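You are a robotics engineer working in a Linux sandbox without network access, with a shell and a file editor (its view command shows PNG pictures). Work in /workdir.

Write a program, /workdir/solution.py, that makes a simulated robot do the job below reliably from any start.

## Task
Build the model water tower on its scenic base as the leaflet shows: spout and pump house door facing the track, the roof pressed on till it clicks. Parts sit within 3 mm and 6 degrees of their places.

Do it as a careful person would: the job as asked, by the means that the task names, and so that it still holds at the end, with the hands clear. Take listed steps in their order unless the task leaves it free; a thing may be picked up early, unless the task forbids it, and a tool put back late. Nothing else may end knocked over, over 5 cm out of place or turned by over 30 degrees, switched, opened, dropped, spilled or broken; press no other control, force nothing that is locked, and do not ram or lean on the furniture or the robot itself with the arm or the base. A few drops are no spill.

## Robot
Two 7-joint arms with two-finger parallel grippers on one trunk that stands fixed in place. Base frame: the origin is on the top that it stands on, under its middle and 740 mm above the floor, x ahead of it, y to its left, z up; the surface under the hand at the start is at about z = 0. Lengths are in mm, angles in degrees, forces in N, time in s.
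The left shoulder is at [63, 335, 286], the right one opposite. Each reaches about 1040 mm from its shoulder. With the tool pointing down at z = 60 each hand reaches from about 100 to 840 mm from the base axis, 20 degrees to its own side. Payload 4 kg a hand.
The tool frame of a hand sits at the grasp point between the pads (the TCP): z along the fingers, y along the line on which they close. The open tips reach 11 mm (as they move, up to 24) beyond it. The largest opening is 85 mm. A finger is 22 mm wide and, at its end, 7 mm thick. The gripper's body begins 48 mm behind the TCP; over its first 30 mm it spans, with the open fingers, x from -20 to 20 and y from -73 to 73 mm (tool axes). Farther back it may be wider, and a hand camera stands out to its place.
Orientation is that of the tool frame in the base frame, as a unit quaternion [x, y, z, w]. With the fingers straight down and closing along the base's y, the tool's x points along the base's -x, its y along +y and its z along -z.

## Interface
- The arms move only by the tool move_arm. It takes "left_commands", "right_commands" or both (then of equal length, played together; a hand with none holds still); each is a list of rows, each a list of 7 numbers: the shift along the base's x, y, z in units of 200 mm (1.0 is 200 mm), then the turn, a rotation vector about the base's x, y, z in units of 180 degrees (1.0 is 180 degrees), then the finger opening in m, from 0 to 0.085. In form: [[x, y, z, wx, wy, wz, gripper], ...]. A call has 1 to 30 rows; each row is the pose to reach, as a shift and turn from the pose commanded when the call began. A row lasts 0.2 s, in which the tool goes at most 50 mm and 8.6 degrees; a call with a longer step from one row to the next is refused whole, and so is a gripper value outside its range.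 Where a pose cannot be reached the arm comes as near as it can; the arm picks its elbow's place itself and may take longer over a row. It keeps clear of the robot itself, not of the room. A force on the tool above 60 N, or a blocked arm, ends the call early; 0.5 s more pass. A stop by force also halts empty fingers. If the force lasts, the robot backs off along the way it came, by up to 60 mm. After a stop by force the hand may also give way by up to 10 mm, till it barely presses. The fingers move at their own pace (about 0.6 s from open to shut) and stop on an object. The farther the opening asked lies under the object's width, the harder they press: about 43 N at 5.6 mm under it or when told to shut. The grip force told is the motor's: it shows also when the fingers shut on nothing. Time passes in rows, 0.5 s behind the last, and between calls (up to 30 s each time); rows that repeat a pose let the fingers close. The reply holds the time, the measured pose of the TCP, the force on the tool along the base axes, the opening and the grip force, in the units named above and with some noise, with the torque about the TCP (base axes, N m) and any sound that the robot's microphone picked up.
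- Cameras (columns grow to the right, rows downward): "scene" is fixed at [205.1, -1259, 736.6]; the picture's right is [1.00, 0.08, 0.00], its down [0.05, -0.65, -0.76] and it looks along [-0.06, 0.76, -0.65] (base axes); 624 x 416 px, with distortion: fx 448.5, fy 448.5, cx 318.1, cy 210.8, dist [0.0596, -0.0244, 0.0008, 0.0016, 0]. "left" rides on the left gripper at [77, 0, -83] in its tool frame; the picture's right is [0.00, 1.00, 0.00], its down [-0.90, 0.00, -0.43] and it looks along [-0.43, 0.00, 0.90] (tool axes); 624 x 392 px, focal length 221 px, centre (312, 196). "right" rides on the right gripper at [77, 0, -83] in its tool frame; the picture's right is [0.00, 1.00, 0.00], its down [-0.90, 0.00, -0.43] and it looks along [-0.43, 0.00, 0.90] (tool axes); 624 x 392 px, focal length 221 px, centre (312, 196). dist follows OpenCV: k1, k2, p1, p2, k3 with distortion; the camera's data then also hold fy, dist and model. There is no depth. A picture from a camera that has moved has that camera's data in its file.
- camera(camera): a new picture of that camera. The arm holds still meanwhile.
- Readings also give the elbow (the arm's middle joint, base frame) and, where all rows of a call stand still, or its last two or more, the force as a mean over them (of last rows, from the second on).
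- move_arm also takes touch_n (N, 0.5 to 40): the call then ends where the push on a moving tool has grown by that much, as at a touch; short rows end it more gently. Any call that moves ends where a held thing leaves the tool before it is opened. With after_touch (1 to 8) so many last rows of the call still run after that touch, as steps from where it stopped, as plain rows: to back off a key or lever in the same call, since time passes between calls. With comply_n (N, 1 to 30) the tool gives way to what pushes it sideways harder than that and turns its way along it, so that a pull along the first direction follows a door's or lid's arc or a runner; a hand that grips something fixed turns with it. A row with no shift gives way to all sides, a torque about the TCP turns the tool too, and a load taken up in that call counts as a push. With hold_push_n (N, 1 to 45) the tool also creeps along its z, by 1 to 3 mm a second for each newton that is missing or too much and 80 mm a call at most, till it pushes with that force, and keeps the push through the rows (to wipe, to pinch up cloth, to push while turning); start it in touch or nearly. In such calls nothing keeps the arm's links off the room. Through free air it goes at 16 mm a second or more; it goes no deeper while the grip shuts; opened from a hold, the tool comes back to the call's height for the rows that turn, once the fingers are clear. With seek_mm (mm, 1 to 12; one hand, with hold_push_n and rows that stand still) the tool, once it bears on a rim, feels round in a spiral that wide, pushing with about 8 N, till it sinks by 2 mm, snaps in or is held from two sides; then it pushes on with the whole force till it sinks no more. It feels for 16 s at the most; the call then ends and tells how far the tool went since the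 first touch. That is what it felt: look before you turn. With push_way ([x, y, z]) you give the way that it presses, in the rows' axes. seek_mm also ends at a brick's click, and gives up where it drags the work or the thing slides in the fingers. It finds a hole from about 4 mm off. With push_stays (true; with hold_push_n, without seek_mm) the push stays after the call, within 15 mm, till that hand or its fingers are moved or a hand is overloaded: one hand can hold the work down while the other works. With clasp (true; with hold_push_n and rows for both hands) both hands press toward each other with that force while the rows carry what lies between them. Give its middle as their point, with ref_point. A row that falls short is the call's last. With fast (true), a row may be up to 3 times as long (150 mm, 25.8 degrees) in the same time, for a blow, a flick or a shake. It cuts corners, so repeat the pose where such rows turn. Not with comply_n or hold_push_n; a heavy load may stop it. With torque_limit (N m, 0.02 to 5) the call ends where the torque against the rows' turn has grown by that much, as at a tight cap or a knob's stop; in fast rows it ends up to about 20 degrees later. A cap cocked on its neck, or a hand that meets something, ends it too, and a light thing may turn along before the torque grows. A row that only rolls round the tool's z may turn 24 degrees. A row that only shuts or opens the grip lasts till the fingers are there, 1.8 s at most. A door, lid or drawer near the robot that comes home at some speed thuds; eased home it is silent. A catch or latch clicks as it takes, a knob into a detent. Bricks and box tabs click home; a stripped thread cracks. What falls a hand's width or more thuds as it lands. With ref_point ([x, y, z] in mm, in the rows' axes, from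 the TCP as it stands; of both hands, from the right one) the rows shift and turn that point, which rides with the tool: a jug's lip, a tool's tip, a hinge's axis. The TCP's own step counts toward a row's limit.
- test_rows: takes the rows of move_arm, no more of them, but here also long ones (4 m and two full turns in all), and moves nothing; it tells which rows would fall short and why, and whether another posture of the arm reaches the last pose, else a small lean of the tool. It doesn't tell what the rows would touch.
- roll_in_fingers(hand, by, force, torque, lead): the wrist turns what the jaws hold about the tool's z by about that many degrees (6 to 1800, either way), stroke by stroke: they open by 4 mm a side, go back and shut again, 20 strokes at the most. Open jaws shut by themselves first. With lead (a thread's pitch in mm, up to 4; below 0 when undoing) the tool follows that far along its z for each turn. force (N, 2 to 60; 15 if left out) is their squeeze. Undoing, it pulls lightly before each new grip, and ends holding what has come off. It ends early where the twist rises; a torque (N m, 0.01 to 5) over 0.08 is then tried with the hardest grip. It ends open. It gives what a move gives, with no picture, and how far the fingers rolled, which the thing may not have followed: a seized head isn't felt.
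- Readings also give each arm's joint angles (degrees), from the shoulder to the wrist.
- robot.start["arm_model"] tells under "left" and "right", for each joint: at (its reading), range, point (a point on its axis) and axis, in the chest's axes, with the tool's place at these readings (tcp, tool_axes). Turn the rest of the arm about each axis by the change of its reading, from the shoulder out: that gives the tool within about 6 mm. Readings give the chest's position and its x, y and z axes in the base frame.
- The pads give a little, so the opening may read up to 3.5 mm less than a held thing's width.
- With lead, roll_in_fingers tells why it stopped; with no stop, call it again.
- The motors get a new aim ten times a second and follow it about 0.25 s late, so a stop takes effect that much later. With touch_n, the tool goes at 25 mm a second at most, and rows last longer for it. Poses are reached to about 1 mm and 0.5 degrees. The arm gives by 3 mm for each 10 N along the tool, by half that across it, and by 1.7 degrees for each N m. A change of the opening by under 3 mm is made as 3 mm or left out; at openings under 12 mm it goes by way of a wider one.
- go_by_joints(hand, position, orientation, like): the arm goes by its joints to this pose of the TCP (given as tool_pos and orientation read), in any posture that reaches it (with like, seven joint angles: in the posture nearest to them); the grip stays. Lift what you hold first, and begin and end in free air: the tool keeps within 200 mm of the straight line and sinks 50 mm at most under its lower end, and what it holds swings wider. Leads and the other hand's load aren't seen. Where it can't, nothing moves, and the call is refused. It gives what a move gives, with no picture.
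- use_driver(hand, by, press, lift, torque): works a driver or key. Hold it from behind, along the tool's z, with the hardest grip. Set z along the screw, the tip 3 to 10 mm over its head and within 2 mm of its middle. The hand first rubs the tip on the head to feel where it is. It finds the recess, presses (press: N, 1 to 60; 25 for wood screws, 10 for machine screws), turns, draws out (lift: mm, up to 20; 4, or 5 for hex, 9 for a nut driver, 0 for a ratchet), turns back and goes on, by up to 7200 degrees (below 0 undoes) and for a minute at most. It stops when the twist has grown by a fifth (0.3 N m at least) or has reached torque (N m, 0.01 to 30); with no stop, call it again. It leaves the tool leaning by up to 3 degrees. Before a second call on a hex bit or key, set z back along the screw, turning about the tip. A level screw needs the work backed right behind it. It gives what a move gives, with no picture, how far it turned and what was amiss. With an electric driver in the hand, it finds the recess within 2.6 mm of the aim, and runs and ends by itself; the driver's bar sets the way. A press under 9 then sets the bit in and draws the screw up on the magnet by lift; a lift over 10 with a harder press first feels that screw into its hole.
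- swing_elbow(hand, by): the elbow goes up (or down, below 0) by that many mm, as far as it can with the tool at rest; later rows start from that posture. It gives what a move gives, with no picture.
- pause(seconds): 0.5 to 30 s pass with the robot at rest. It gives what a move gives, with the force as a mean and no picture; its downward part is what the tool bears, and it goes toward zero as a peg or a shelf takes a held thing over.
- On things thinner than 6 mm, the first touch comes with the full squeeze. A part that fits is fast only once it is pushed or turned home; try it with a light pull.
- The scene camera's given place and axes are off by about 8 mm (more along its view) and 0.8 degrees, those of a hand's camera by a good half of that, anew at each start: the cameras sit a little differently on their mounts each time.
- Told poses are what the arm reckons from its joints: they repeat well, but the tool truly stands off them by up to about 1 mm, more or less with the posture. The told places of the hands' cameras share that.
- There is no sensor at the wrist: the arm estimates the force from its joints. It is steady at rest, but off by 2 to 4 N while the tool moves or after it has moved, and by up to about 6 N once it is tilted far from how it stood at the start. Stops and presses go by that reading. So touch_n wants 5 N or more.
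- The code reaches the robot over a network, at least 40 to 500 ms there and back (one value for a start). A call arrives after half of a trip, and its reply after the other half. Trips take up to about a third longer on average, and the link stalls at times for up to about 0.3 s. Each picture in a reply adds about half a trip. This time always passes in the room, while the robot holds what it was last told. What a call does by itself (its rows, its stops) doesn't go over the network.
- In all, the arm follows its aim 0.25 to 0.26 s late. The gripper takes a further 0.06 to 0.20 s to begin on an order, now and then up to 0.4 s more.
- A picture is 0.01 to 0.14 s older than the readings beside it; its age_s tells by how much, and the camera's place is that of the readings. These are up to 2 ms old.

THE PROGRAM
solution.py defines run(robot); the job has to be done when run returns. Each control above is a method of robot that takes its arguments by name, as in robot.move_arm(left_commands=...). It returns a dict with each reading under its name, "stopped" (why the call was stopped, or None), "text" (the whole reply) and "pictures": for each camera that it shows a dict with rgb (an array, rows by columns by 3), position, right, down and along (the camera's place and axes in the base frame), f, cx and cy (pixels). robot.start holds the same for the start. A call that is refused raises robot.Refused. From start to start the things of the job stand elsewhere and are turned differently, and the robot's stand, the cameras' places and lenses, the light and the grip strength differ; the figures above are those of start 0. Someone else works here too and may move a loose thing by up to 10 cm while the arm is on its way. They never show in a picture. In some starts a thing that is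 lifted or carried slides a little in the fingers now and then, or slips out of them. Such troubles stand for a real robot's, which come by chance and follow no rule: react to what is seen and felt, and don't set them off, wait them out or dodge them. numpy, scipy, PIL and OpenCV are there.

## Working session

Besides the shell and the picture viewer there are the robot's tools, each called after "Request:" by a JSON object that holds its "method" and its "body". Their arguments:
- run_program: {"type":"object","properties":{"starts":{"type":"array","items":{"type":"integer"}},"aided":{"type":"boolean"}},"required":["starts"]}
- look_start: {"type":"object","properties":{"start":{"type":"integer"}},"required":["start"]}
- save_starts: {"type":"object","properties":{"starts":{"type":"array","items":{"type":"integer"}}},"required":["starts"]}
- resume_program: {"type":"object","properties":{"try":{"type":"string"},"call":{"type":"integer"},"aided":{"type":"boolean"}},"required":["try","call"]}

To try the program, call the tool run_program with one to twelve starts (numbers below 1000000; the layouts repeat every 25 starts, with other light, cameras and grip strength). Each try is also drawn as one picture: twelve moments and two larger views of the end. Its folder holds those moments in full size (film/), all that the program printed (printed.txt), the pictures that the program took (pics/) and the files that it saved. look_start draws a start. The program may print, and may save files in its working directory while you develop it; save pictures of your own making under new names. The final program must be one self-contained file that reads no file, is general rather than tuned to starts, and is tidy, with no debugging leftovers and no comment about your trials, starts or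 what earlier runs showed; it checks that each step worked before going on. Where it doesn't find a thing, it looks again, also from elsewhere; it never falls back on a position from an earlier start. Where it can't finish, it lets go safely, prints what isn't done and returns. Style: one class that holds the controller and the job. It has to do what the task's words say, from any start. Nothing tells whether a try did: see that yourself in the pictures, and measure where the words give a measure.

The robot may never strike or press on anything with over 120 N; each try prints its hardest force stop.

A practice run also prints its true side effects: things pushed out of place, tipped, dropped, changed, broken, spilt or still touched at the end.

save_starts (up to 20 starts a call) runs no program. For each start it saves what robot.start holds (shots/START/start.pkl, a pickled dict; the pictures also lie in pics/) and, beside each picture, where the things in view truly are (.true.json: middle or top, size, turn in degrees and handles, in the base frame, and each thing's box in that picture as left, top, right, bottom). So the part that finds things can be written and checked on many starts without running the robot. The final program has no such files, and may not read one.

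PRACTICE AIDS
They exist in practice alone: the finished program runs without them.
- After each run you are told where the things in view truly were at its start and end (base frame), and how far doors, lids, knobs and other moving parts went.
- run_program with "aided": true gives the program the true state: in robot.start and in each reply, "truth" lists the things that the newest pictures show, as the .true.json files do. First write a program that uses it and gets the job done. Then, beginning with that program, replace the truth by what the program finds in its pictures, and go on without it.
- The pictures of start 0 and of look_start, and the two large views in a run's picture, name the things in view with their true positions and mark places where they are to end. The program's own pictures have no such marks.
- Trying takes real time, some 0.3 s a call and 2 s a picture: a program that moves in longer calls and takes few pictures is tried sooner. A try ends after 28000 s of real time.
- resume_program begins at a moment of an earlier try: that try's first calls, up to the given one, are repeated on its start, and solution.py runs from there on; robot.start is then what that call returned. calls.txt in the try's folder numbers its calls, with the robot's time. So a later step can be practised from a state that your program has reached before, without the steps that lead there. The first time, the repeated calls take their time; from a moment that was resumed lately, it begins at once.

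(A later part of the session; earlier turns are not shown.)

```bash
cd /workdir && cat dev/src/03_robot.py dev/src/04_vision.py
```

```text
# --------------------------------------------------------------------------------- the robot

HANDS = ('left', 'right')
SHOULDERS = {'left': np.array([60, 330, 285.8]), 'right': np.array([60, -330, 285.8])}
UPPER_ARM, FOREARM, WRIST = 420.8, 314.4, 309.5
JOINT_LOW = np.array([-170, -40, -170, 8, -170, -112, -166])
JOINT_HIGH = np.array([170, 100, 170, 144, 170, 112, 166])
JOINT_EFFORT = np.array([1, 1, 1, 0.7, 0.3, 0.5, 0.25])
POINTING_DOWN = np.diag([-1.0, 1, -1])
CAMERA_MOUNT = frame((77, 0, -83), turn('y', -25.487) @ turn('z', 90))
WIDEST = 85

# The room that each of the hand's boxes needs from the part that it grasps, and over the table.
PART_ROOM = np.array([0.3, 2, 4] * 2 + [4] * 6)
TABLE_ROOM = np.array([0.8, 2, 20] * 2 + [42] * 6)

# The robot's own fixed parts: the two pedestals, and the mast between them.
STAND = Record(pose=np.eye(4), model=make_model(
    [*(lathe('robot', [(50, 0), (50, 340)], *SHOULDERS[hand][:2], 12) for hand in HANDS),
     lathe('robot', [(46, 0), (46, 85)], sides=12), box('robot', 192, 62, 85, 110, -11),
     ('robot', np.vstack([box('', 30, 30, 95, 95, -10)[1], box('', 30, 30, 800, 800, -180)[1]]))],
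    step=8))


def arm_frames(hand, joints):
    """The places of the elbow and the wrist, and the tool's pose, at these joint angles."""
    sign = 1 if hand == 'left' else -1
    upper = turn('z', -sign * joints[0]) @ turn('y', joints[1])
    lower = upper @ turn('z', sign * joints[2]) @ turn('y', joints[3])
    tool = lower @ turn('z', sign * joints[4]) @ turn('y', joints[5])
    elbow = SHOULDERS[hand] + UPPER_ARM * upper[:, 2]
    wrist = elbow + FOREARM * lower[:, 2]
    return elbow, wrist, frame(wrist + WRIST * tool[:, 2], tool @ turn('z', sign * joints[6] + 180))


def joints_for(hand, poses):
    """The joint angles, elbow up, for tool poses; not a number where one is out of reach."""
    sign = 1 if hand == 'left' else -1
    x, y, z = np.moveaxis(poses[..., :3, 3] - WRIST * poses[..., :3, 2] - SHOULDERS[hand], -1, 0)
    cosine = (x * x + y * y + z * z - UPPER_ARM ** 2 - FOREARM ** 2) / (2 * UPPER_ARM * FOREARM)
    elbow = np.arccos(np.clip(cosine, -1, 1))
    lean = (np.arctan2(np.hypot(x, y), z)
            - np.arctan2(FOREARM * np.sin(elbow), UPPER_ARM + FOREARM * np.cos(elbow)))
    swing = np.arctan2(y, x)
    forearm = turn('z', np.degrees(swing)) @ turn('y', np.degrees(lean + elbow))
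    rest = forearm.swapaxes(-1, -2) @ poses[..., :3, :3] @ turn('z', 180)
    way = np.where(rest[..., 0, 2] < -0.6 * np.abs(rest[..., 1, 2]), -1, 1)
    roll = np.arctan2(way * rest[..., 1, 2], way * rest[..., 0, 2])
    bend = way * np.arccos(np.clip(rest[..., 2, 2], -1, 1))
    spin = np.arctan2(way * rest[..., 2, 1], -way * rest[..., 2, 0])
    joints = np.degrees(np.stack([-sign * swing, lean, 0 * lean, elbow, sign * roll, bend,
                                  sign * spin], -1))
    inside = ((joints > JOINT_LOW) & (joints < JOINT_HIGH)).all(-1)
    return np.where(inside[..., None], joints, np.nan)


def fingertip(gap):
    """How far the fingertips reach beyond the tool's point at this opening."""
    return np.sqrt(57.15 ** 2 - (gap / 2 - 4.9) ** 2) - 32.04


@lru_cache(maxsize=None)
def hand_boxes(gap):
    """The hand and wrist as boxes with rounded edges: middles, half sizes and edge radii."""
    tip, inner, wide = fingertip(gap), gap / 2, 63 + 0.13 * gap
    finger = [(-11, inner, tip - 37.5, 11, inner + 7.5, tip, 0),
              (-11, inner + 7, tip - 37.5, 11, inner + 14, tip - 5, 1),
              (-19, inner + 1, tip - 58, 19, inner + 33, tip - 36, 3)]
    body = [(-20, -wide, -97, 20, wide, min(tip - 56, -48), 3),
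            (30, -18, -122, 99, 18, -80, 2), (-56, -18, -122, -30, 18, -80, 2),
            (-45, -45, -360, 45, 45, -97, 38), (-38, -38, -130, 38, 38, -90, 12),
            (35, -46, -172, 82, 46, -133, 8)]
    finger = np.array(finger)
    boxes = np.vstack([finger, finger * (1, -1, 1, 1, -1, 1, 1), body])
    return ((boxes[:, :3] + boxes[:, 3:6]) / 2,
            np.abs(boxes[:, :3] - boxes[:, 3:6]) / 2 - boxes[:, 6:], boxes[:, 6])


@lru_cache(maxsize=None)
def finger_model(gap):
    """The fingers' outline, as what they hide from the hand's camera."""
    return make_model([('robot', middle + (half + radius) * grid(SIDES, SIDES, SIDES))
                       for middle, half, radius in list(zip(*hand_boxes(gap)))[:7]], step=50)


def pad_model(gap):
    """The pads in detail: a plate and a layer of rubber each, with rounded tips."""
    arc = turn('y', [0, 30, 60, 90])[:, ::2, 2] * 5 + (6, fingertip(gap) - 5)
    outline = [*arc, (11, fingertip(gap) - 37.3)]
    return make_model([(material, np.array([(i * x, j * (gap / 2 + y), z)
                                            for x, z in outline for i in SIDES for y in layer]))
                       for material, layer in (('rubber', (0.2, 1.5)), ('plate', (1.5, 6.8)))
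                       for j in SIDES], step=1.5)


def pad_backing(gap):
    """The parts of the fingers that hide some edges of the pads."""
    tip = fingertip(gap)
    return make_model([solid for side in SIDES for solid in (
        box('robot', 14, 12, tip - 40, tip - 4, 0, side * (gap / 2 + 7.5)),
        box('robot', 38, 30, tip - 70, tip - 43, 0, side * (gap / 2 + 19)))], step=50)


def hand_distances(points, gap):
    """How far the nearest of the points, given in the tool's frame, is from each of its boxes."""
    middles, halves, radii = hand_boxes(gap)
    beyond = np.maximum(np.abs(points[:, None] - middles) - halves, 0)
    return np.sqrt(np.einsum('nbk,nbk->nb', beyond, beyond).min(0, initial=1e6)) - radii


def hand_extents(poses, gap, direction):
    """How far each of the hand's boxes reaches along a direction, at each of the tool poses."""
    middles, halves, radii = hand_boxes(gap)
    along = direction @ poses[..., :3, :3]
    return ((poses[..., :3, 3] @ direction)[..., None] + along @ middles.T
            + np.abs(along) @ halves.T + radii)


@lru_cache(maxsize=None)
def grasps_of(kind):
    """The ways to hold a part: the tool's poses in the part's frame, the widths, and their costs."""
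    cloud, grasps = MODELS[kind].cloud[::3], []
    for headings, width, height, reaches, play, handicap in HOLDS[kind]:
        spots = [(reach, aside, rank + abs(aside) / 6) for rank, reach in enumerate(reaches)
                 for aside in range(-play, play + 1, 6)]
        spots += [(reach, (11 - reach) * side, 10 - reach) for reach in (2, 4) for side in SIDES]
        for heading, tilt, (reach, aside, cost) in product(headings, range(-180, 180, 10), spots):
            rotation = turn('z', heading) @ turn('y', tilt) @ POINTING_DOWN
            pose = frame(height * UP - rotation @ (aside, 0, fingertip(width) - reach), rotation)
            if (hand_distances(placed(inv(pose), cloud), width + 2) > PART_ROOM).all():
                grasps.append((pose, width, handicap + cost))
    return [np.array(column) for column in zip(*grasps)]


def reach_costs(hand, poses, widths, rise):
    """How awkward it is to come straight down to each of the tool poses; infinite if impossible."""
    joints = np.array([joints_for(hand, raised(poses, share * rise)) for share in (0, 0.5, 1)])
    margins = np.minimum(joints - JOINT_LOW, JOINT_HIGH - joints).min((0, -1))
    straight = np.abs(joints[..., 5]).min(0)
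    slant = np.degrees(np.arccos(np.clip(-poses[..., 2, 2], -1, 1)))
    costs = (slant / 15) ** 1.5 + np.maximum(0, 6 - margins) / 3 + np.maximum(0, 25 - straight) / 3
    for width in np.unique(widths):
        heights = -hand_extents(poses[widths == width], width, -UP)
        costs[widths == width] += np.where((heights > TABLE_ROOM).all(-1), 0, np.inf)
    smooth = np.abs(joints[2] - joints[0]).max(-1) < 45
    return np.where(smooth & ~np.isnan(costs), costs, np.inf)


# ---------------------------------------------------------------------------------- pictures

GAMMA = 2.0

# How far a thing may be from where it is thought to be: if it rests on the level, or in any way.
ROUGHLY = [6, 6, 0.1, 0.05, 0.05, 10]
NEARLY = [1.5, 1.5, 0.1, 0.05, 0.05, 2]
LOOSELY = [3, 3, 3, 5, 5, 5]

# The table as a plan of square cells.
CELL = 4
PLAN = np.float32(grid(range(-400, 1000, CELL), range(-1200, 1200, CELL), [0])).reshape(-1, 2400 // CELL, 3)


def within(spot, radius):
    """The cells of the plan that are that near to a spot."""
    return norm(PLAN[..., :2] - spot[:2], axis=-1) < radius


def make_view(picture):
    """A picture, freed of distortion, with its camera's pose and its gradients."""
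    rgb, focal = picture['rgb'], np.array([picture['f'], picture.get('fy', picture['f'])])
    centre = np.array([picture['cx'], picture['cy']]) - 0.5
    if 'dist' in picture:
        lens = np.array([[focal[0], 0, centre[0]], [0, focal[1], centre[1]], [0, 0, 1]])
        rgb = cv2.undistort(rgb, lens, np.array(picture['dist'], float))
    axes = Rotation.from_matrix(np.transpose([picture[k] for k in ('right', 'down', 'along')]))
    light = cv2.GaussianBlur((rgb / np.float32(255)) ** GAMMA, (0, 0), 0.6)
    return Record(rgb=rgb, focal=focal, centre=centre, size=np.array(rgb.shape[1::-1]),
                  pose=frame(picture['position'], axes.as_matrix()), foreground=[],
                  slopes=[cv2.Scharr(light, -1, *way, scale=2000).astype(np.int16)
                          for way in ((1, 0), (0, 1))],
                  gain=255 / 64000 / GAMMA * (light.mean(2) + 0.002) ** (1 / GAMMA - 1))


def project(view, points):
    local = (points - view.pose[:3, 3]) @ view.pose[:3, :3]
    return local[..., :2] / np.maximum(local[..., 2:], 1) * view.focal + view.centre


def hidden(eye, points, bodies):
    """Which of the points the bodies hide from the eye."""
    covered = np.zeros(len(points), bool)
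    for body in bodies:
        back = inv(body.pose)
        covered |= cast(body.model, placed(back, eye), (points - eye) @ back[:3, :3].T)[0] < 0.99
    return covered


def in_picture(view, pixels):
    return ((pixels > 2) & (pixels < view.size - 3)).all(-1)


def shown_edges(body, view, others):
    """The numbers of the body's edge points at which the view should show an edge."""
    model, eye = body.model, placed(inv(body.pose), view.pose[:3, 3])
    facing = np.einsum('nj,nkj->nk', model.edges - eye, model.flanks) < 0
    points = placed(body.pose, model.edges)
    shown = np.flatnonzero(((facing[:, 0] != facing[:, 1]) | facing[:, 0] & model.sharp)
                           & in_picture(view, project(view, points)))
    rays = model.edges[shown] - eye
    aside = 0.15 * unit(np.cross(rays, model.tangents[shown]))
    (far_a, solid_a, normal_a), (far_b, solid_b, normal_b) = (
        cast(model, eye, rays + side * aside) for side in SIDES)
    foremost = np.abs(np.minimum(far_a, far_b) - 1) * norm(rays, axis=1) < 1.5
    contrast = ((model.materials[solid_a] != model.materials[solid_b])
                | ((normal_a * normal_b).sum(1) < 0.8))
    shown = shown[foremost & contrast]
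    return shown[~hidden(view.pose[:3, 3], points[shown], others + view.foreground)]


def nearest_edges(view, pixels, normals, leeway):
    """How far along each normal the picture has an edge across it, and how surely (0 to 1)."""
    steps = np.arange(-np.ceil(2.5 * leeway) - 1, np.ceil(2.5 * leeway) + 1.1, 0.5)
    probes = (pixels[:, None] + steps[:, None] * normals[:, None]).astype(np.float32)
    gx, gy = (cv2.remap(slope, probes, None, cv2.INTER_CUBIC).astype(np.float32)
              for slope in view.slopes)
    across = norm(gx * normals[:, None, :1] + gy * normals[:, None, 1:], axis=2)
    aligned = across ** 2 / ((gx ** 2 + gy ** 2).sum(2) + 1e-6)
    before, here, after = across[:, :-2], across[:, 1:-1], across[:, 2:]
    peak = (here > before) & (here >= after)
    offsets = steps[1:-1] + peak * (before - after) / np.minimum(before - 2 * here + after, -1e-6) / 4
    contrast = here * cv2.remap(view.gain, probes, None, cv2.INTER_LINEAR)[:, 1:-1]
    weights = (peak * contrast ** 2 / (contrast ** 2 + 64) * aligned[:, 1:-1] ** 4
               * np.exp(-(offsets / leeway) ** 2 / 2))
    total = weights.sum(1)
    return (weights * offsets).sum(1) / (total + 1e-9), total / (total + 0.15)


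def edge_equations(body, shown, view, leeway, pivot):
    """How edge points move in the picture with a twist about the pivot, and how far they should."""
    if not len(shown):
        return np.zeros((0, 6)), np.zeros(0), np.zeros(0)
    points = placed(body.pose, body.model.edges[shown])
    pixels = project(view, points)
    along = unit(project(view, points + body.model.tangents[shown] @ body.pose[:3, :3].T) - pixels)
    normals = along[:, ::-1] * (-1, 1)
    depths = (points - view.pose[:3, 3]) @ view.pose[:3, 2:3]
    pulls = np.c_[normals * view.focal, -(normals * (pixels - view.centre)).sum(1)] / depths
    pulls = pulls @ view.pose[:3, :3].T
    return (np.c_[pulls, np.radians(np.cross(points - pivot, pulls))],
            *nearest_edges(view, pixels, normals, leeway))


def fit(body, views, others, spread, pivot=None):
    """Moves the body onto its edges in the pictures, and tells what share of them it found.

    The spread says how far it may be off, as a twist about the pivot or else about its origin.
    """
    start = anchor = body.pose if pivot is None else frame(pivot)
    prior, relative = np.diag(10 / np.square(spread)), inv(anchor) @ body.pose
    for leeways in ((2.5, 2, 1.5, 1.2), (1, 0.8, 0.7, 0.7)):
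        shown = [shown_edges(body, view, others) for view in views]
        for leeway in leeways:
            motion, offsets, weights = map(np.concatenate, zip(*(
                edge_equations(body, some, view, leeway, anchor[:3, 3])
                for some, view in zip(shown, views))))
            weighted = motion.T * weights / leeway
            anchor = twisted(anchor, np.linalg.solve(
                weighted @ motion + prior, weighted @ offsets + prior @ twist_between(anchor, start)))
            body.pose = anchor @ relative
    return weights.sum() / (len(weights) + 10)


def share_found(body, view, others):
    """What share of the body's edges one view shows where they should be."""
    weights = edge_equations(body, shown_edges(body, view, others), view, 0.7, np.zeros(3))[2]
    return weights.sum() / (len(weights) + 10)


def tints(rgb):
    smooth = cv2.GaussianBlur(rgb.astype(np.float32), (0, 0), 0.7)
    return np.log(smooth + 4) @ np.float32([[1, 0, 0], [-1, -1, 1], [0, 1, 0]])


def add_maps(view, table_tint):
    """Maps where the view has edges in each of eight directions, and where it has each colour."""
    gx, gy = (slope * view.gain[..., None] for slope in view.slopes)
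    across, diagonal = (gx * gx - gy * gy).sum(2), (2 * gx * gy).sum(2)
    power = np.hypot(across, diagonal)
    strength = power / (power + max(60, 8 * np.median(power)))
    direction = np.arctan2(diagonal, across)
    crest = power > 0.6 * cv2.dilate(power, None)
    lines = [crest * strength * ((1 + np.cos(direction - np.float32(k * np.pi / 4))) / 2) ** 6 for k in range(8)]
    lines = [cv2.GaussianBlur(cv2.dilate(line, None), (0, 0), 0.8) for line in lines]
    tint = tints(view.rgb) - table_tint
    colours = {}
    for name, (mean, spread) in COLOURS.items():
        off = tint - np.float32(mean)
        off[..., 2] -= np.clip(off[..., 2], -SHADOW, 0)
        colours[name] = (1 + np.square(off / np.float32(spread)).sum(2) / 6) ** -2
    # The ladder is as pale as the table, but full of edges.
    colours['ivory'] = cv2.dilate(colours['ivory'] * cv2.GaussianBlur(strength, (0, 0), 1.5), None)
    view.maps = (255 * np.array([*lines, *colours.values()])).astype(np.uint8)


def mask(view, blockers):
    """Maps where the view is clear of these bodies and of the hand that took it."""
    columns, rows = view.size // 4
    pixels = grid(range(rows), range(columns))[:, ::-1] * 4 + 1.5
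    rays = np.c_[(pixels - view.centre) / view.focal, np.ones(len(pixels))] @ view.pose[:3, :3].T
    eye = view.pose[:3, 3]
    blocked = hidden(eye, eye + rays * eye[2] / np.maximum(-rays[:, 2:], 0.05),
                     blockers + view.foreground)
    view.clear = cv2.resize(1 - blocked.reshape(rows, columns).astype(np.uint8), view.size,
                            interpolation=cv2.INTER_NEAREST)
    view.clear[[0, -1]] = view.clear[:, [0, -1]] = 0


def look_up(view, points, layers):
    """The maps' values where the points show, and whether they do."""
    u, v = np.moveaxis(np.clip(project(view, points) + 0.5, 0, view.size - 1).astype(int), -1, 0)
    return view.maps[layers, v, u] / 255, view.clear[v, u]


def colour_layers(paint):
    return np.array([8 + list(COLOURS).index(name) if name in COLOURS else -1 for name in paint], int)


def thinned(numbers, count):
    return numbers[np.linspace(0, len(numbers) - 1, min(count, len(numbers))).astype(int)]


def likeness(model, pose, shifts, view):
    """How like the model the view is at shifts of a pose (0 to 1), and what share of it is in sight."""
    eye = placed(inv(pose), view.pose[:3, 3] - shifts.mean(0))
    facing = np.einsum('nj,nkj->nk', model.edges - eye, model.flanks) < 0
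    rim = thinned(np.flatnonzero((facing[:, 0] != facing[:, 1]) | facing[:, 0] & model.sharp), 90)
    points = placed(pose, model.edges[rim])
    middle = points + shifts.mean(0)
    along = project(view, middle + model.tangents[rim] @ pose[:3, :3].T) - project(view, middle)
    layers = (np.round(np.arctan2(along[:, 1], along[:, 0]) * 8 / np.pi).astype(int) + 4) % 8
    values, clear = look_up(view, points + shifts[:, None], layers)
    match, sight = (values * clear).sum(1) / (clear.sum(1) + 1), clear.mean(1)
    face = thinned(np.flatnonzero(np.isin(model.paint, list(COLOURS))
                                  & ((unit(eye - model.skin) * model.normals).sum(1) > 0.2)), 50)
    if len(face):
        values, clear = look_up(view, placed(pose, model.skin[face]) + shifts[:, None],
                                colour_layers(model.paint[face]))
        match = np.sqrt(match * (values * clear).sum(1) / (clear.sum(1) + 1))
    return match, sight


def scores(model, poses, shifts, views):
    """The likeness of each pose at each shift, over the views that show it best."""
    middle = placed(poses[0], model.middle) + shifts.mean(0)
    worth = [look_up(view, middle, 0)[1] / norm(middle - view.pose[:3, 3]) ** 2 for view in views]
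    best = [k for k in np.argsort(worth)[::-1][:4] if worth[k] > 0] or [len(views) - 1]
    total, weight = np.zeros((2, len(poses), len(shifts)))
    for k, (number, pose) in product(best, enumerate(poses)):
        match, sight = likeness(model, pose, shifts, views[k])
        sight = sight * (worth[k] / worth[best[0]] if worth[k] else 1)
        total[number] += match * sight
        weight[number] += sight
    return total / (weight + 0.15)


def best_match(model, poses, shifts, views):
    """The score and the pose of the best of the poses at the best of the shifts."""
    table = scores(model, poses, shifts, views)
    number, shift = np.unravel_index(table.argmax(), table.shape)
    return table.max(), frame(shifts[shift]) @ poses[number]


def match_near(kind, pose, views):
    """The best match for a part that rests like this, near this place and turned in any way."""
    model = MODELS[kind]
    step = max(3, model.radius / 18)
    period = 360 / SYMMETRY[kind] if abs(pose[2, 2]) > 0.99 else 360
    coarse = min(15, np.degrees(2 * step / model.radius))
    for angles, offsets in ((np.arange(0, period, coarse), np.arange(-7, 8) * step),
                            (np.linspace(-coarse, coarse, 7), np.linspace(-step, step, 7))):
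        middle = placed(pose, model.middle)
        poses = frame(middle, turn('z', angles)) @ frame(-middle) @ pose
        score, pose = best_match(model, poses, grid(offsets, offsets, [0]), views)
    return score, pose


def on_table(view, picture, height):
    """A picture as it falls on the cells of the table's plan, at a height above them."""
    lens = np.array([[view.focal[0], 0, view.centre[0]], [0, view.focal[1], view.centre[1]], [0, 0, 1]])
    cells = np.transpose([(0, CELL, 0), (CELL, 0, 0), PLAN[0, 0] + height * UP - view.pose[:3, 3]])
    return cv2.warpPerspective(picture, lens @ view.pose[:3, :3].T @ cells, PLAN.shape[1::-1],
                               flags=cv2.INTER_LINEAR | cv2.WARP_INVERSE_MAP).astype(np.float32)


def agreement(views, layers, heights):
    """For each cell of the plan: how well all views agree on these colours at these heights."""
    total, weight = 0.1 * np.log(0.08), 0.1
    for view in views:
        clear = [on_table(view, view.clear, height) for height in heights]
        values = sum(on_table(view, view.maps[layer], height) * free
                     for layer, height, free in zip(layers, heights, clear)) / 255
        worth = sum(clear) / len(clear) * 400 ** 2 / np.square(PLAN - np.float32(view.pose[:3, 3])).sum(2)
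        total, weight = total + worth * np.log(values / (sum(clear) + 1e-6) + 0.08), weight + worth
    return np.exp(total / weight) - 0.08


def likely_spots(model, rest, views, allowed, count):
    """The spots where the views have the colours of a model in a resting pose, with table round it."""
    skin = placed(rest, model.skin)
    out = norm(skin[:, :2], axis=1)
    painted = np.flatnonzero(np.isin(model.paint, list(COLOURS)))
    core = painted[np.argsort(out[painted])[:len(painted) // 6]]
    core = thinned(core[np.argsort(skin[core, 2])], 6)
    reach = out.max() / CELL
    votes = cv2.GaussianBlur(agreement(views, colour_layers(model.paint[core]), skin[core, 2]),
                             (0, 0), reach / 4)
    table = agreement(views, colour_layers(['table']), [0])
    ring = np.zeros((2 * int(reach) + 13,) * 2, np.float32)
    cv2.circle(ring, (int(reach) + 6,) * 2, int(reach) + 4, 1, 3)
    ring /= ring.sum()
    votes = (votes - 0.6 * cv2.filter2D(votes, -1, ring)) * cv2.filter2D(table, -1, ring) * allowed
    spots = []
    for _ in range(count):
        row, column = np.unravel_index(votes.argmax(), votes.shape)
        spots.append(PLAN[row, column])
        cv2.circle(votes, (column, row), int(reach) + 2, -1, -1)
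    return spots


def sightings(kind, rests, views, allowed, count):
    """The scores and poses at which the views may show a part, the best first."""
    found = [match_near(kind, frame(spot) @ rest, views) for rest in rests
             for spot in likely_spots(MODELS[kind], rest, views, allowed, count)]
    return sorted(found, key=lambda sighting: -sighting[0])


def landmarks(views):
    """The points in the room at which like features of two views meet."""
    sift, features, points = cv2.SIFT_create(1500, contrastThreshold=0.02), [], []
    for view in views:
        spots, marks = sift.detectAndCompute(view.rgb, view.clear)
        rays = np.c_[(cv2.KeyPoint_convert(spots) - view.centre) / view.focal, np.ones(len(spots))]
        features.append((view.pose[:3, 3], unit(rays @ view.pose[:3, :3].T), unit(marks)))
    for (eye_a, rays_a, marks_a), (eye_b, rays_b, marks_b) in combinations(features, 2):
        in_plane = np.abs(unit(np.cross(eye_b - eye_a, rays_a)) @ rays_b.T) < 0.007
        alike = marks_a @ marks_b.T * in_plane
        partner = alike.argmax(1)
        mutual = (alike.argmax(0)[partner] == np.arange(len(alike))) & (alike.max(1) > 0.85)
        rays_a, rays_b = rays_a[mutual], rays_b[partner[mutual]]
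        across = np.cross(rays_a, rays_b)
        far = (np.cross(eye_b - eye_a, rays_b) * across).sum(1) / ((across ** 2).sum(1) + 1e-9)
        sound = (far > 100) & (far < 900) & (norm(across, axis=1) > 0.15)
        points.append((eye_a + far[:, None] * rays_a)[sound])
    return np.vstack(points)


def leaflets_in(views):
    """The leaflets that the views show: leaning planes full of landmarks, with the right outline."""
    points, headings, found = landmarks(views), turn('z', np.arange(360)), []
    points = points[(points[:, 2] > 25) & (points[:, 2] < 270)]
    while True:
        feet = headings[:, :, 1] @ points.T - points[:, 2] * np.tan(np.radians(LEAFLET_LEAN))
        votes = np.float32([np.histogram(row, np.arange(-1201, 1202, 2))[0] for row in feet])
        heading, line = np.unravel_index(cv2.GaussianBlur(votes, (0, 1), 2).argmax(), votes.shape)
        on_sheet = np.abs(feet[heading] - (2 * line - 1200)) < 6
        if on_sheet.sum() < 20:
            return found
        along = headings[heading][:, 0]
        pose = frame(rotation=headings[heading]) @ frame((np.median(points[on_sheet] @ along),
                                                          2 * line - 1200, 0))
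        leaflet = Record(model=LEAFLET)
        _, leaflet.pose = best_match(LEAFLET, [pose], np.outer(range(-180, 181, 3), along), views)
        if fit(leaflet, views, [STAND], ROUGHLY) < 0.6:
            return found
        found.append(leaflet)
        points = points[np.abs(feet[heading] - (2 * line - 1200)) > 25]


def mount_by_pads(picture, views):
    """Where a camera sits on its hand, from the pads, which all its views show in the same place."""
    still = make_view({**picture, 'rgb': np.percentile([view.rgb for view in views], 60, axis=0)})
    still.pose, gap = CAMERA_MOUNT, views[0].gap
    add_maps(still, 0)
    mask(still, [])
    pads, backing = Record(model=pad_model(gap)), Record(model=pad_backing(gap), pose=np.eye(4))
    shifts = grid(*[np.linspace(-13, 13, 27)] * 3)
    table = scores(pads.model, [np.eye(4)], shifts, [still])[0]
    trials = []
    for shift in shifts[np.argsort(-table)[:60:5]]:
        pads.pose = frame(shift)
        trials.append((fit(pads, [still], [backing], [3, 3, 3, 0.001, 0.001, 1]), pads.pose))
    return inv(max(trials, key=lambda trial: trial[0])[1]) @ CAMERA_MOUNT


def mount_by_base(mount, base, views, others, spread):
    """Turns a camera's mount about the pads till its views agree on the base, which moves along."""
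    prior = np.diag(30 / np.square([0.3, 0.3, 0.5, 0.7, 0.7, 0.15, *spread]))
    start, change = base.pose, np.eye(4)
    for leeways in ((5, 4, 3, 3, 2), (2, 1.5, 1.2, 1, 0.8, 0.8)):
        shown = [shown_edges(base, view, others) for view in views]
        for leeway in leeways:
            normal = prior
            right = prior @ np.r_[twist_between(change, np.eye(4)), twist_between(base.pose, start)]
            for view, some in zip(views, shown):
                view.pose = view.tool @ change @ mount
                motion, offsets, weights = edge_equations(base, some, view, leeway, base.pose[:3, 3])
                own = edge_equations(base, some, view, leeway, view.tool[:3, 3])[0]
                motion = np.c_[-own @ np.kron(np.eye(2), view.tool[:3, :3]), motion]
                normal = normal + motion.T * weights @ motion
                right = right + motion.T * weights @ offsets
            step = np.linalg.solve(normal, right)
            change, base.pose = twisted(change, step[:6]), twisted(base.pose, step[6:])
    return change @ mount
```

```bash
cd /workdir && cat dev/src/05_moving.py dev/src/06_looking.py
```

```text
# ----------------------------------------------------------------------------------- the job

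# The height that the hand and its load keep on their way: once the things on the table are known,
# and till then.
CRUISE, ALOFT = 135, 290

# How much wider than a part the fingers open to take it, and to let it go.
SPARE = (13, 7)

# The smallest twist that the arm follows.
STEP = np.repeat([1, 0.5], 3)

# Where a part that lands on a rim is tried next: along the pads, and across them.
NUDGES = [(0, 0), (0, 0), (1.5, 0), (-1.5, 0), (0, 1.5), (0, -1.5), (3, 0), (-3, 0)]


class Builder:
    """Drives the robot and builds the tower.

    A setback that another attempt may mend raises InterruptedError; a dead end, RuntimeError.
    A thing's pose is None while it is lost; its spot is where it was last known to be. Its seat
    is its pose on the base, None while it is loose.
    """

    def __init__(self, robot):
        self.robot = robot
        self.state = dict(robot.start)
        self.hand = None
        self.held = None
        self.clicked = False
        self.cruise = ALOFT
        self.openings = dict.fromkeys(HANDS, WIDEST)
        self.mounts = dict.fromkeys(HANDS, CAMERA_MOUNT)
        self.table_tints = {}
        self.bare = None
        self.leaflets = []
        self.base, *self.parts = (Record(kind=kind, model=MODELS[kind], pose=None, spot=None, seat=None)
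                                  for kind in ['base', *(step[0] for step in STEPS)])
        self.base.seat = np.eye(4)

    # ---- readings and plain moves

    def call(self, control, **arguments):
        """Works a control, listens for a click, and feels whether the fingers still hold."""
        reply = getattr(self.robot, control)(**arguments)
        self.state.update(reply)
        self.clicked |= any(sound in str(reply.get('heard')) for sound in ('snap', 'click'))
        if self.held and not self.is_gripping():
            part, self.held = self.held, None
            part.pose = self.tool() @ part.in_hand
            self.lose(part, 'slipped out of the fingers')
        return reply

    def lose(self, body, reason):
        body.spot, body.pose = placed(body.pose, body.model.middle) * (1, 1, 0), None
        raise InterruptedError(f'the {body.kind} {reason}')

    def reading(self, name):
        return np.array(self.state[f'{self.hand}_{name}'], float)

    def is_gripping(self):
        return self.reading('finger_force') > 6 and self.reading('finger_gap') > 1.5

    def tool(self):
        return frame(self.reading('tool_pos'),
                     Rotation.from_quat(self.reading('orientation')).as_matrix())

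    def rows(self, twist, count):
        scaled = twist / np.repeat([200, 180], 3)
        rows = [[*(scaled * k / count).tolist(), self.openings[self.hand] / 1000]
                for k in range(1, count + 1)]
        return {f'{self.hand}_commands': rows}

    def move(self, target, stride=25, **options):
        """Takes the tool straight to a pose; tells whether it got there without a stop."""
        twist = np.round(twist_between(self.tool(), target) / STEP) * STEP
        if not twist.any():
            return True
        count = int(max(norm(twist[:3]) / stride, norm(twist[3:]) / 6)) + 1
        return not self.call('move_arm', **self.rows(twist, min(count, 30)), **options)['stopped']

    def advance(self, target):
        """Takes the tool to a pose among the things, where it should touch nothing."""
        if not self.move(target, touch_n=8) or norm(twist_between(self.tool(), target)) > 4:
            raise InterruptedError('the hand was held up on its way')

    def settle(self, target, point):
        """Brings the tool as near to a pose as its steps allow, and one point of its own nearest."""
        for _ in range(3):
            near = twisted(self.tool(), np.round(twist_between(self.tool(), target) / STEP) * STEP)
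            self.move(frame(placed(target, point) - placed(near, point)) @ near)

    def set_opening(self, opening):
        self.openings[self.hand] = min(opening, WIDEST)
        self.call('move_arm', **self.rows(np.zeros(6), 1))

    def swing(self, joints, pose=None):
        """Goes to a posture by the joints, in hops short enough to stay on the straight way."""
        start = self.reading('joint angles')
        count = int(np.abs((joints - start) * JOINT_EFFORT).max() / 30) + 1
        for k in range(1, count + 1):
            like = start + (joints - start) * k / count
            goal = pose if k == count and pose is not None else arm_frames(self.hand, like)[2]
            self.call('go_by_joints', hand=self.hand, position=goal[:3, 3].tolist(),
                      orientation=Rotation.from_matrix(goal[:3, :3]).as_quat().tolist(),
                      like=like.tolist())

    def folded(self, elbow):
        """The posture with the upper arm upright and the hand drawn in, on the side where it is."""
        x, y, _ = self.reading('tool_pos') - SHOULDERS[self.hand]
        heading = np.degrees(np.arctan2(y, x)) * (-1 if self.hand == 'left' else 1)
        spin = np.clip(self.reading('joint angles')[6], -150, 150)
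        return np.array([heading, 0, 0, elbow, 0, 108, spin])

    def park(self):
        """Takes the working arm up, out of the way and out of the view."""
        for joints in [*(self.route(self.folded(70)) or [self.folded(70)]), self.folded(12)]:
            self.swing(joints)

    def use(self, hand):
        """Parks the working arm, if it is the other one, and brings this one down."""
        if hand != self.hand:
            if self.hand:
                self.park()
            self.hand = hand
            self.swing(self.folded(70))

    # ---- keeping clear of things

    def bodies(self, without=None):
        things = [STAND, self.base, *self.leaflets, *self.parts]
        return [body for body in things
                if body is not without and body is not self.held and body.pose is not None]

    def obstacles(self, spacing, without=None):
        """Points about that far apart on everything that the arm must not touch."""
        points = np.vstack([placed(body.pose, body.model.cloud) for body in self.bodies(without)])
        cells = np.round(points / spacing) @ (1, 1e4, 1e8)
        return points[np.unique(cells, return_index=True)[1]]

    def room(self, hand, joints, points, gap, pose=None):
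        """How far the arm and its hand are from the points, the other arm and the wall."""
        elbow, wrist, tool = arm_frames(hand, joints)
        tool = tool if pose is None else pose
        local = (points - tool[:3, 3]) @ tool[:3, :3]
        near = (np.abs(local - (20, 0, -167)) < (110, 105, 225)).all(1)
        room = min(30, hand_distances(local[near], gap).min())
        links = np.vstack([np.linspace(SHOULDERS[hand], elbow, 7)[3:], np.linspace(elbow, wrist, 7)])
        high = points[points[:, 2] > links[:, 2].min() - 85]
        room = min(room, norm(high[:, None] - links, axis=2).min(initial=100) - 55)
        other = SHOULDERS[HANDS[hand == 'left']]
        room = min(room, norm((np.vstack([links, tool[:3, 3]]) - other)[:, :2], axis=1).min() - 130)
        for leaflet in self.leaflets:
            backward = leaflet.pose[:3, 1]
            wall = leaflet.pose[:3, 3] @ backward + 190
            room = min(room, wall - hand_extents(tool, gap, backward).max())
        return room

    def load_room(self, pose, points):
        """How far the held part is from the points."""
        if not self.held:
            return 30
        model = self.held.model
        local = placed(inv(pose @ self.held.in_hand), points) - model.middle
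        return norm(np.maximum(np.abs(local) - np.ptp(model.corners, axis=0) / 2, 0), axis=1).min()

    def lowest(self, pose, gap):
        """The height of the lowest point of the hand and of what it holds."""
        lowest = -hand_extents(pose, gap, -UP).max()
        if self.held:
            lowest = min(lowest, placed(pose @ self.held.in_hand, self.held.model.corners)[:, 2].min())
        return lowest

    def safe_height(self, position):
        """The height from which the hand or its load may move sideways at this place."""
        return max([CRUISE] + [placed(part.pose, part.model.corners)[:, 2].max() + 15
                               for part in self.parts if part.seat is not None
                               and norm(part.pose[:2, 3] - position[:2]) < 110])

    def rise(self, pose):
        """How far over a part's pose its carrying begins or ends."""
        return max(self.safe_height(pose[:3, 3]) - pose[2, 3], 45)

    def withdraw(self):
        """Lifts the hand straight up till it is clear of the things near it."""
        tool = self.tool()
        lift = self.safe_height(tool[:3, 3]) + 5 - self.lowest(tool, self.openings[self.hand])
        self.move(raised(tool, max(lift, 0)), stride=15)

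    def route(self, goal):
        """Postures that lead to this one high over the parts and clear of all else, or None."""
        start, gap = self.reading('joint angles'), self.openings[self.hand]
        points = self.obstacles(10)

        def freedom(joints):
            tool = arm_frames(self.hand, joints)[2]
            return tool[:3, 3], np.array([self.room(self.hand, joints, points, gap),
                                          self.load_room(tool, points), self.lowest(tool, gap)])

        ends = [freedom(start), freedom(goal)]

        def is_free(joints):
            position, free = freedom(joints)
            needs = [there + 0.1 * norm(position - end) for end, there in ends]
            return (free >= np.min([(20, 15, self.cruise), *needs], axis=0) - (3, 3, 10)).all()

        def is_open(a, b):
            count = int(np.abs((b - a) * JOINT_EFFORT).max() / 2.5) + 3
            return all(map(is_free, np.linspace(a, b, count)[1:]))

        def drawn_in(joints, share):
            return joints + share * (np.array([joints[0], 0, 0, 70, 0, 108, joints[6]]) - joints)

        routes = [[goal]]
        for share in (0.15, 0.3, 0.5, 0.75, 1):
            routes += [[drawn_in((start + goal) / 2, share), goal],
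                       [drawn_in(start, share), drawn_in(goal, share), goal]]
        return next((way for way in routes if all(map(is_open, [start, *way], way))), None)

    def travel(self, pose):
        """Takes the tool through free air to a pose; tells whether it got there."""
        joints = joints_for(self.hand, pose)
        way = None if np.isnan(joints).any() else self.route(joints)
        if way is None:
            return False
        try:
            for via in way[:-1]:
                self.swing(via)
            self.swing(joints, pose)
        except self.robot.Refused:
            return False
        return norm(twist_between(self.tool(), pose)) < 5

    def hover(self, pose):
        if not self.travel(pose):
            raise InterruptedError('the arm found no way')

    # ---- looking

    def snap(self):
        """A picture from the working hand; its camera's pose is taken from the tool's."""
        view = make_view(self.robot.camera(camera=self.hand)['pictures'][self.hand])
        view.gap = float(self.reading('finger_gap'))
        view.tool = frame(self.reading('tool_pos'), view.pose[:3, :3] @ CAMERA_MOUNT[:3, :3].T)
        view.pose = view.tool @ self.mounts[self.hand]
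        view.foreground = [Record(model=finger_model(round(view.gap)), pose=view.tool)]
        if self.held:
            view.foreground.append(Record(model=self.held.model, pose=view.tool @ self.held.in_hand))
        if self.hand in self.table_tints:
            add_maps(view, self.table_tints[self.hand])
        return view

    def look_at(self, point, distance, slants, unlike):
        """A view of a point from about that far, not from where the given views were taken."""
        heading, slant, reach = grid(range(0, 360, 15), slants, distance * np.array([1, 1.2, 1.5])).T
        rotations = turn('z', heading) @ turn('y', 15 - slant) @ POINTING_DOWN
        ways = rotations @ turn('y', -15)[:, 2]
        eyes = point - reach[:, None] * ways
        poses = frame(eyes - rotations @ CAMERA_MOUNT[:3, 3], rotations)
        joints = joints_for(self.hand, poses)
        costs = (np.abs((joints - self.reading('joint angles')) * JOINT_EFFORT).max(1)
                 + 150 * (reach / distance - 1) + 2 * np.abs(slant - slants[0]))
        for view in unlike:
            apart = np.degrees(norm(ways - unit(point - view.pose[:3, 3]), axis=1))
            costs += 8 * np.maximum(0, 32 - apart)
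        points, gap = self.obstacles(10), self.openings[self.hand]
        for k in np.argsort(costs)[:np.isfinite(costs).sum()]:
            if (self.lowest(poses[k], gap) >= self.cruise
                    and self.room(self.hand, joints[k], points, gap) >= 25
                    and not hidden(eyes[k], point[None], [STAND, *self.leaflets])[0]
                    and self.travel(poses[k])):
                return [self.snap()]
        return []

    def look_round(self, point, distance, count, slants=(30, 15, 45)):
        """Views of a point from that many sides, or as many as there are ways to."""
        views = []
        for _ in range(count):
            views += self.look_at(point, distance, slants, views)
        return views

    def explain(self, views, without=None):
        """Masks the known things in the views, so that they are not taken for the one sought."""
        for view in views:
            mask(view, self.bodies(without))
        return views

    def overview(self, point):
        """Views all round a point; they also show where the camera sits and how the table looks."""
        self.set_opening(WIDEST)
        views = self.look_round(point, 430, 6, (25, 40))
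        if len(views) < 3:
            return []
        self.mounts[self.hand] = mount_by_pads(self.robot.start['pictures'][self.hand], views)
        self.table_tints[self.hand] = np.median([tints(view.rgb)[:230:3, ::3] for view in views],
                                                axis=(0, 1, 2))
        for view in views:
            view.pose = view.tool @ self.mounts[self.hand]
            add_maps(view, self.table_tints[self.hand])
        return self.explain(views, self.base)

    def calibrate(self, views, spread):
        self.mounts[self.hand] = mount_by_base(self.mounts[self.hand], self.base, views,
                                               self.bodies(self.base), spread)

    def switch_to(self, hand):
        """Works with this hand from now on; a new one first gets to know its camera."""
        self.use(hand)
        if hand not in self.table_tints:
            views = self.overview(self.base.pose[:3, 3])
            if not views:
                raise InterruptedError(f'the {hand} hand gets no view of the base')
            self.calibrate(views, [1, 1, 1, 0.01, 0.01, 0.3])

    # ---- finding things

    def base_spots(self):
        """Where to look for the base: where the scene camera sees its like, then all over."""
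        scene = make_view(self.robot.camera(camera='scene')['pictures']['scene'])
        add_maps(scene, np.median(tints(scene.rgb), axis=(0, 1)))
        found = sightings('base', [np.eye(4)], self.explain([scene]), within((0, 0), 950), 4)
        sweep = turn('z', [0, 40, -40, 80, -80])[:, :, 0] * [[400], [500], [500], [650], [650]]
        return [pose[:3, 3] for score, pose in found if score > 0.2] + list(sweep)

    def find_base(self):
        """Finds the base, and gives views from all round it."""
        spots = self.base_spots()
        for _ in range(len(spots) + 2):
            if not spots:
                break
            spot = spots.pop(0)
            self.use(min(HANDS, key=lambda hand: norm(SHOULDERS[hand] - spot)))
            views = self.overview(spot)
            if views:
                score, pose = sightings('base', [np.eye(4)], views, within(spot, 450), 3)[0]
                if score > 0.35 and norm(pose[:3, 3] - spot) < 80:
                    self.base.pose = pose
                    return views
                if score > 0.35:
                    spots.insert(0, pose[:3, 3])
        raise RuntimeError('the base is nowhere to be seen')

    def survey(self):
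        """Finds the base, the leaflets, the parts and the bare table between them."""
        for self.hand in HANDS:
            self.park()
        self.hand = None
        views = self.find_base()
        self.calibrate(views, [5, 5, 1, 0.01, 0.01, 2])
        self.leaflets = leaflets_in(self.explain(views))
        self.cruise = CRUISE if self.leaflets else ALOFT
        bare = agreement(views, colour_layers(['table']), [0]) > 0.4
        for part in sorted(self.parts, key=lambda part: SEARCH_ORDER.index(part.kind)):
            part.spot = self.base.pose[:3, 3]
            if not self.recognise(part, rests_of(part.kind)[:1], views, within(part.spot, 600)):
                self.find(part)
            bare |= within(part.spot, part.model.radius + 10)
        known = [body.pose[:3, 3] for body in [self.base, *self.leaflets, *self.parts]]
        hull = ConvexHull(np.array([*known, *SHOULDERS.values()])[:, :2]).equations
        self.bare = bare & (PLAN[..., :2] @ hull[:, :2].T + hull[:, 2] < 45).all(-1)

    def recognise(self, body, rests, views, allowed):
        """Has a close look at the likeliest places in the views; tells whether the thing is at one."""
        found = sightings(body.kind, rests, self.explain(views), allowed, 4)
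        while found and found[0][0] > 0.25:
            middle = placed(found[0][1], body.model.middle)
            close = self.explain(self.look_round(middle, 210 + body.model.radius, 2))
            if close:
                score, pose = max((match_near(body.kind, frame(middle * (1, 1, 0)) @ rest, close)
                                   for rest in rests), key=lambda match: match[0])
                trial = Record(model=body.model, pose=pose)
                share = fit(trial, close, self.bodies(), ROUGHLY)
                if self.judge(body, trial, found[0][0], score, share):
                    body.pose, body.spot = trial.pose, middle * (1, 1, 0)
                    return True
            found = [(score, pose) for score, pose in found
                     if norm(placed(pose, body.model.middle) - middle) > 25]
        return False

    def judge(self, body, trial, first, score, share):
        return score * share > 0.16

    def find(self, body):
        """Looks for a lost thing where it last was, and then in wider and wider rings."""
        rests = rests_of(body.kind)[:1 if body is self.base else None]
        views = self.look_round(body.spot, 330, 3)
        for radius, count in ((0, 0), (200, 5), (400, 9)):
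            for way in turn('z', np.linspace(0, 360, count, endpoint=False))[:, :, 0]:
                views += self.look_round(body.spot + radius * way, 330, 1)
            if views and self.recognise(body, rests, views, within(body.spot, radius + 200)):
                return
        raise RuntimeError(f'the {body.kind} is nowhere to be seen')

    def find_lost(self):
        if self.base.pose is None:
            cruise, self.cruise = self.cruise, ALOFT
            self.find(self.base)
            self.follow_base()
            self.cruise = cruise
        for part in self.parts:
            if part.pose is None:
                self.find(part)

    # ---- measuring

    def follow_base(self):
        for part in self.parts:
            if part.seat is not None:
                part.pose = self.base.pose @ part.seat

    def refit(self, body, views, spread):
        """Measures a thing anew; it is lost if the last view doesn't show it where it should."""
        before = body.pose
        fit(body, views, self.bodies(body), spread)
        if share_found(body, views[-1], self.bodies(body)) < 0.25:
            body.pose = before
            self.lose(body, 'is no longer where it was')

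    def refit_load(self, view):
        """Measures how the held part sits in the fingers, in which it may have slid down."""
        fingers, load = view.foreground
        riding = Record(**{**vars(view), 'pose': self.mounts[self.hand], 'foreground': []})
        others = [Record(model=body.model, pose=inv(view.tool) @ body.pose)
                  for body in [fingers, *self.bodies()]]
        pads, trials = (fingertip(view.gap) - 8) * UP, []
        for slide in (0, -2, 2, 4, 6, 8):
            trial = Record(model=load.model, pose=frame(-slide * view.tool[2, :3]) @ self.held.in_hand)
            share = fit(trial, [riding], others, [0.3, 0.2, 0.3, 0.3, 0.7, 0.4], pads)
            trials.append((share - 0.007 * abs(slide), trial.pose))
        share, self.held.in_hand = max(trials, key=lambda trial: trial[0])
        load.pose = view.tool @ self.held.in_hand
        return share

    def measure_seat(self, seat, support, views):
        """Where a seat is, by the base and by the things that bear it."""
        self.refit(self.base, views, NEARLY)
        self.follow_base()
        goal, twists = self.base.pose @ seat, [np.zeros(6)]
        for body in self.parts:
            if body.kind == support and body.seat is not None:
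                fit(body, views, self.bodies(body), [1, 1, 0.1, 0.05, 0.05, 1])
                twists.append(twist_between(goal, body.pose @ inv(body.seat) @ seat))
        return twisted(goal, np.mean(twists[1:] or twists, axis=0))
```

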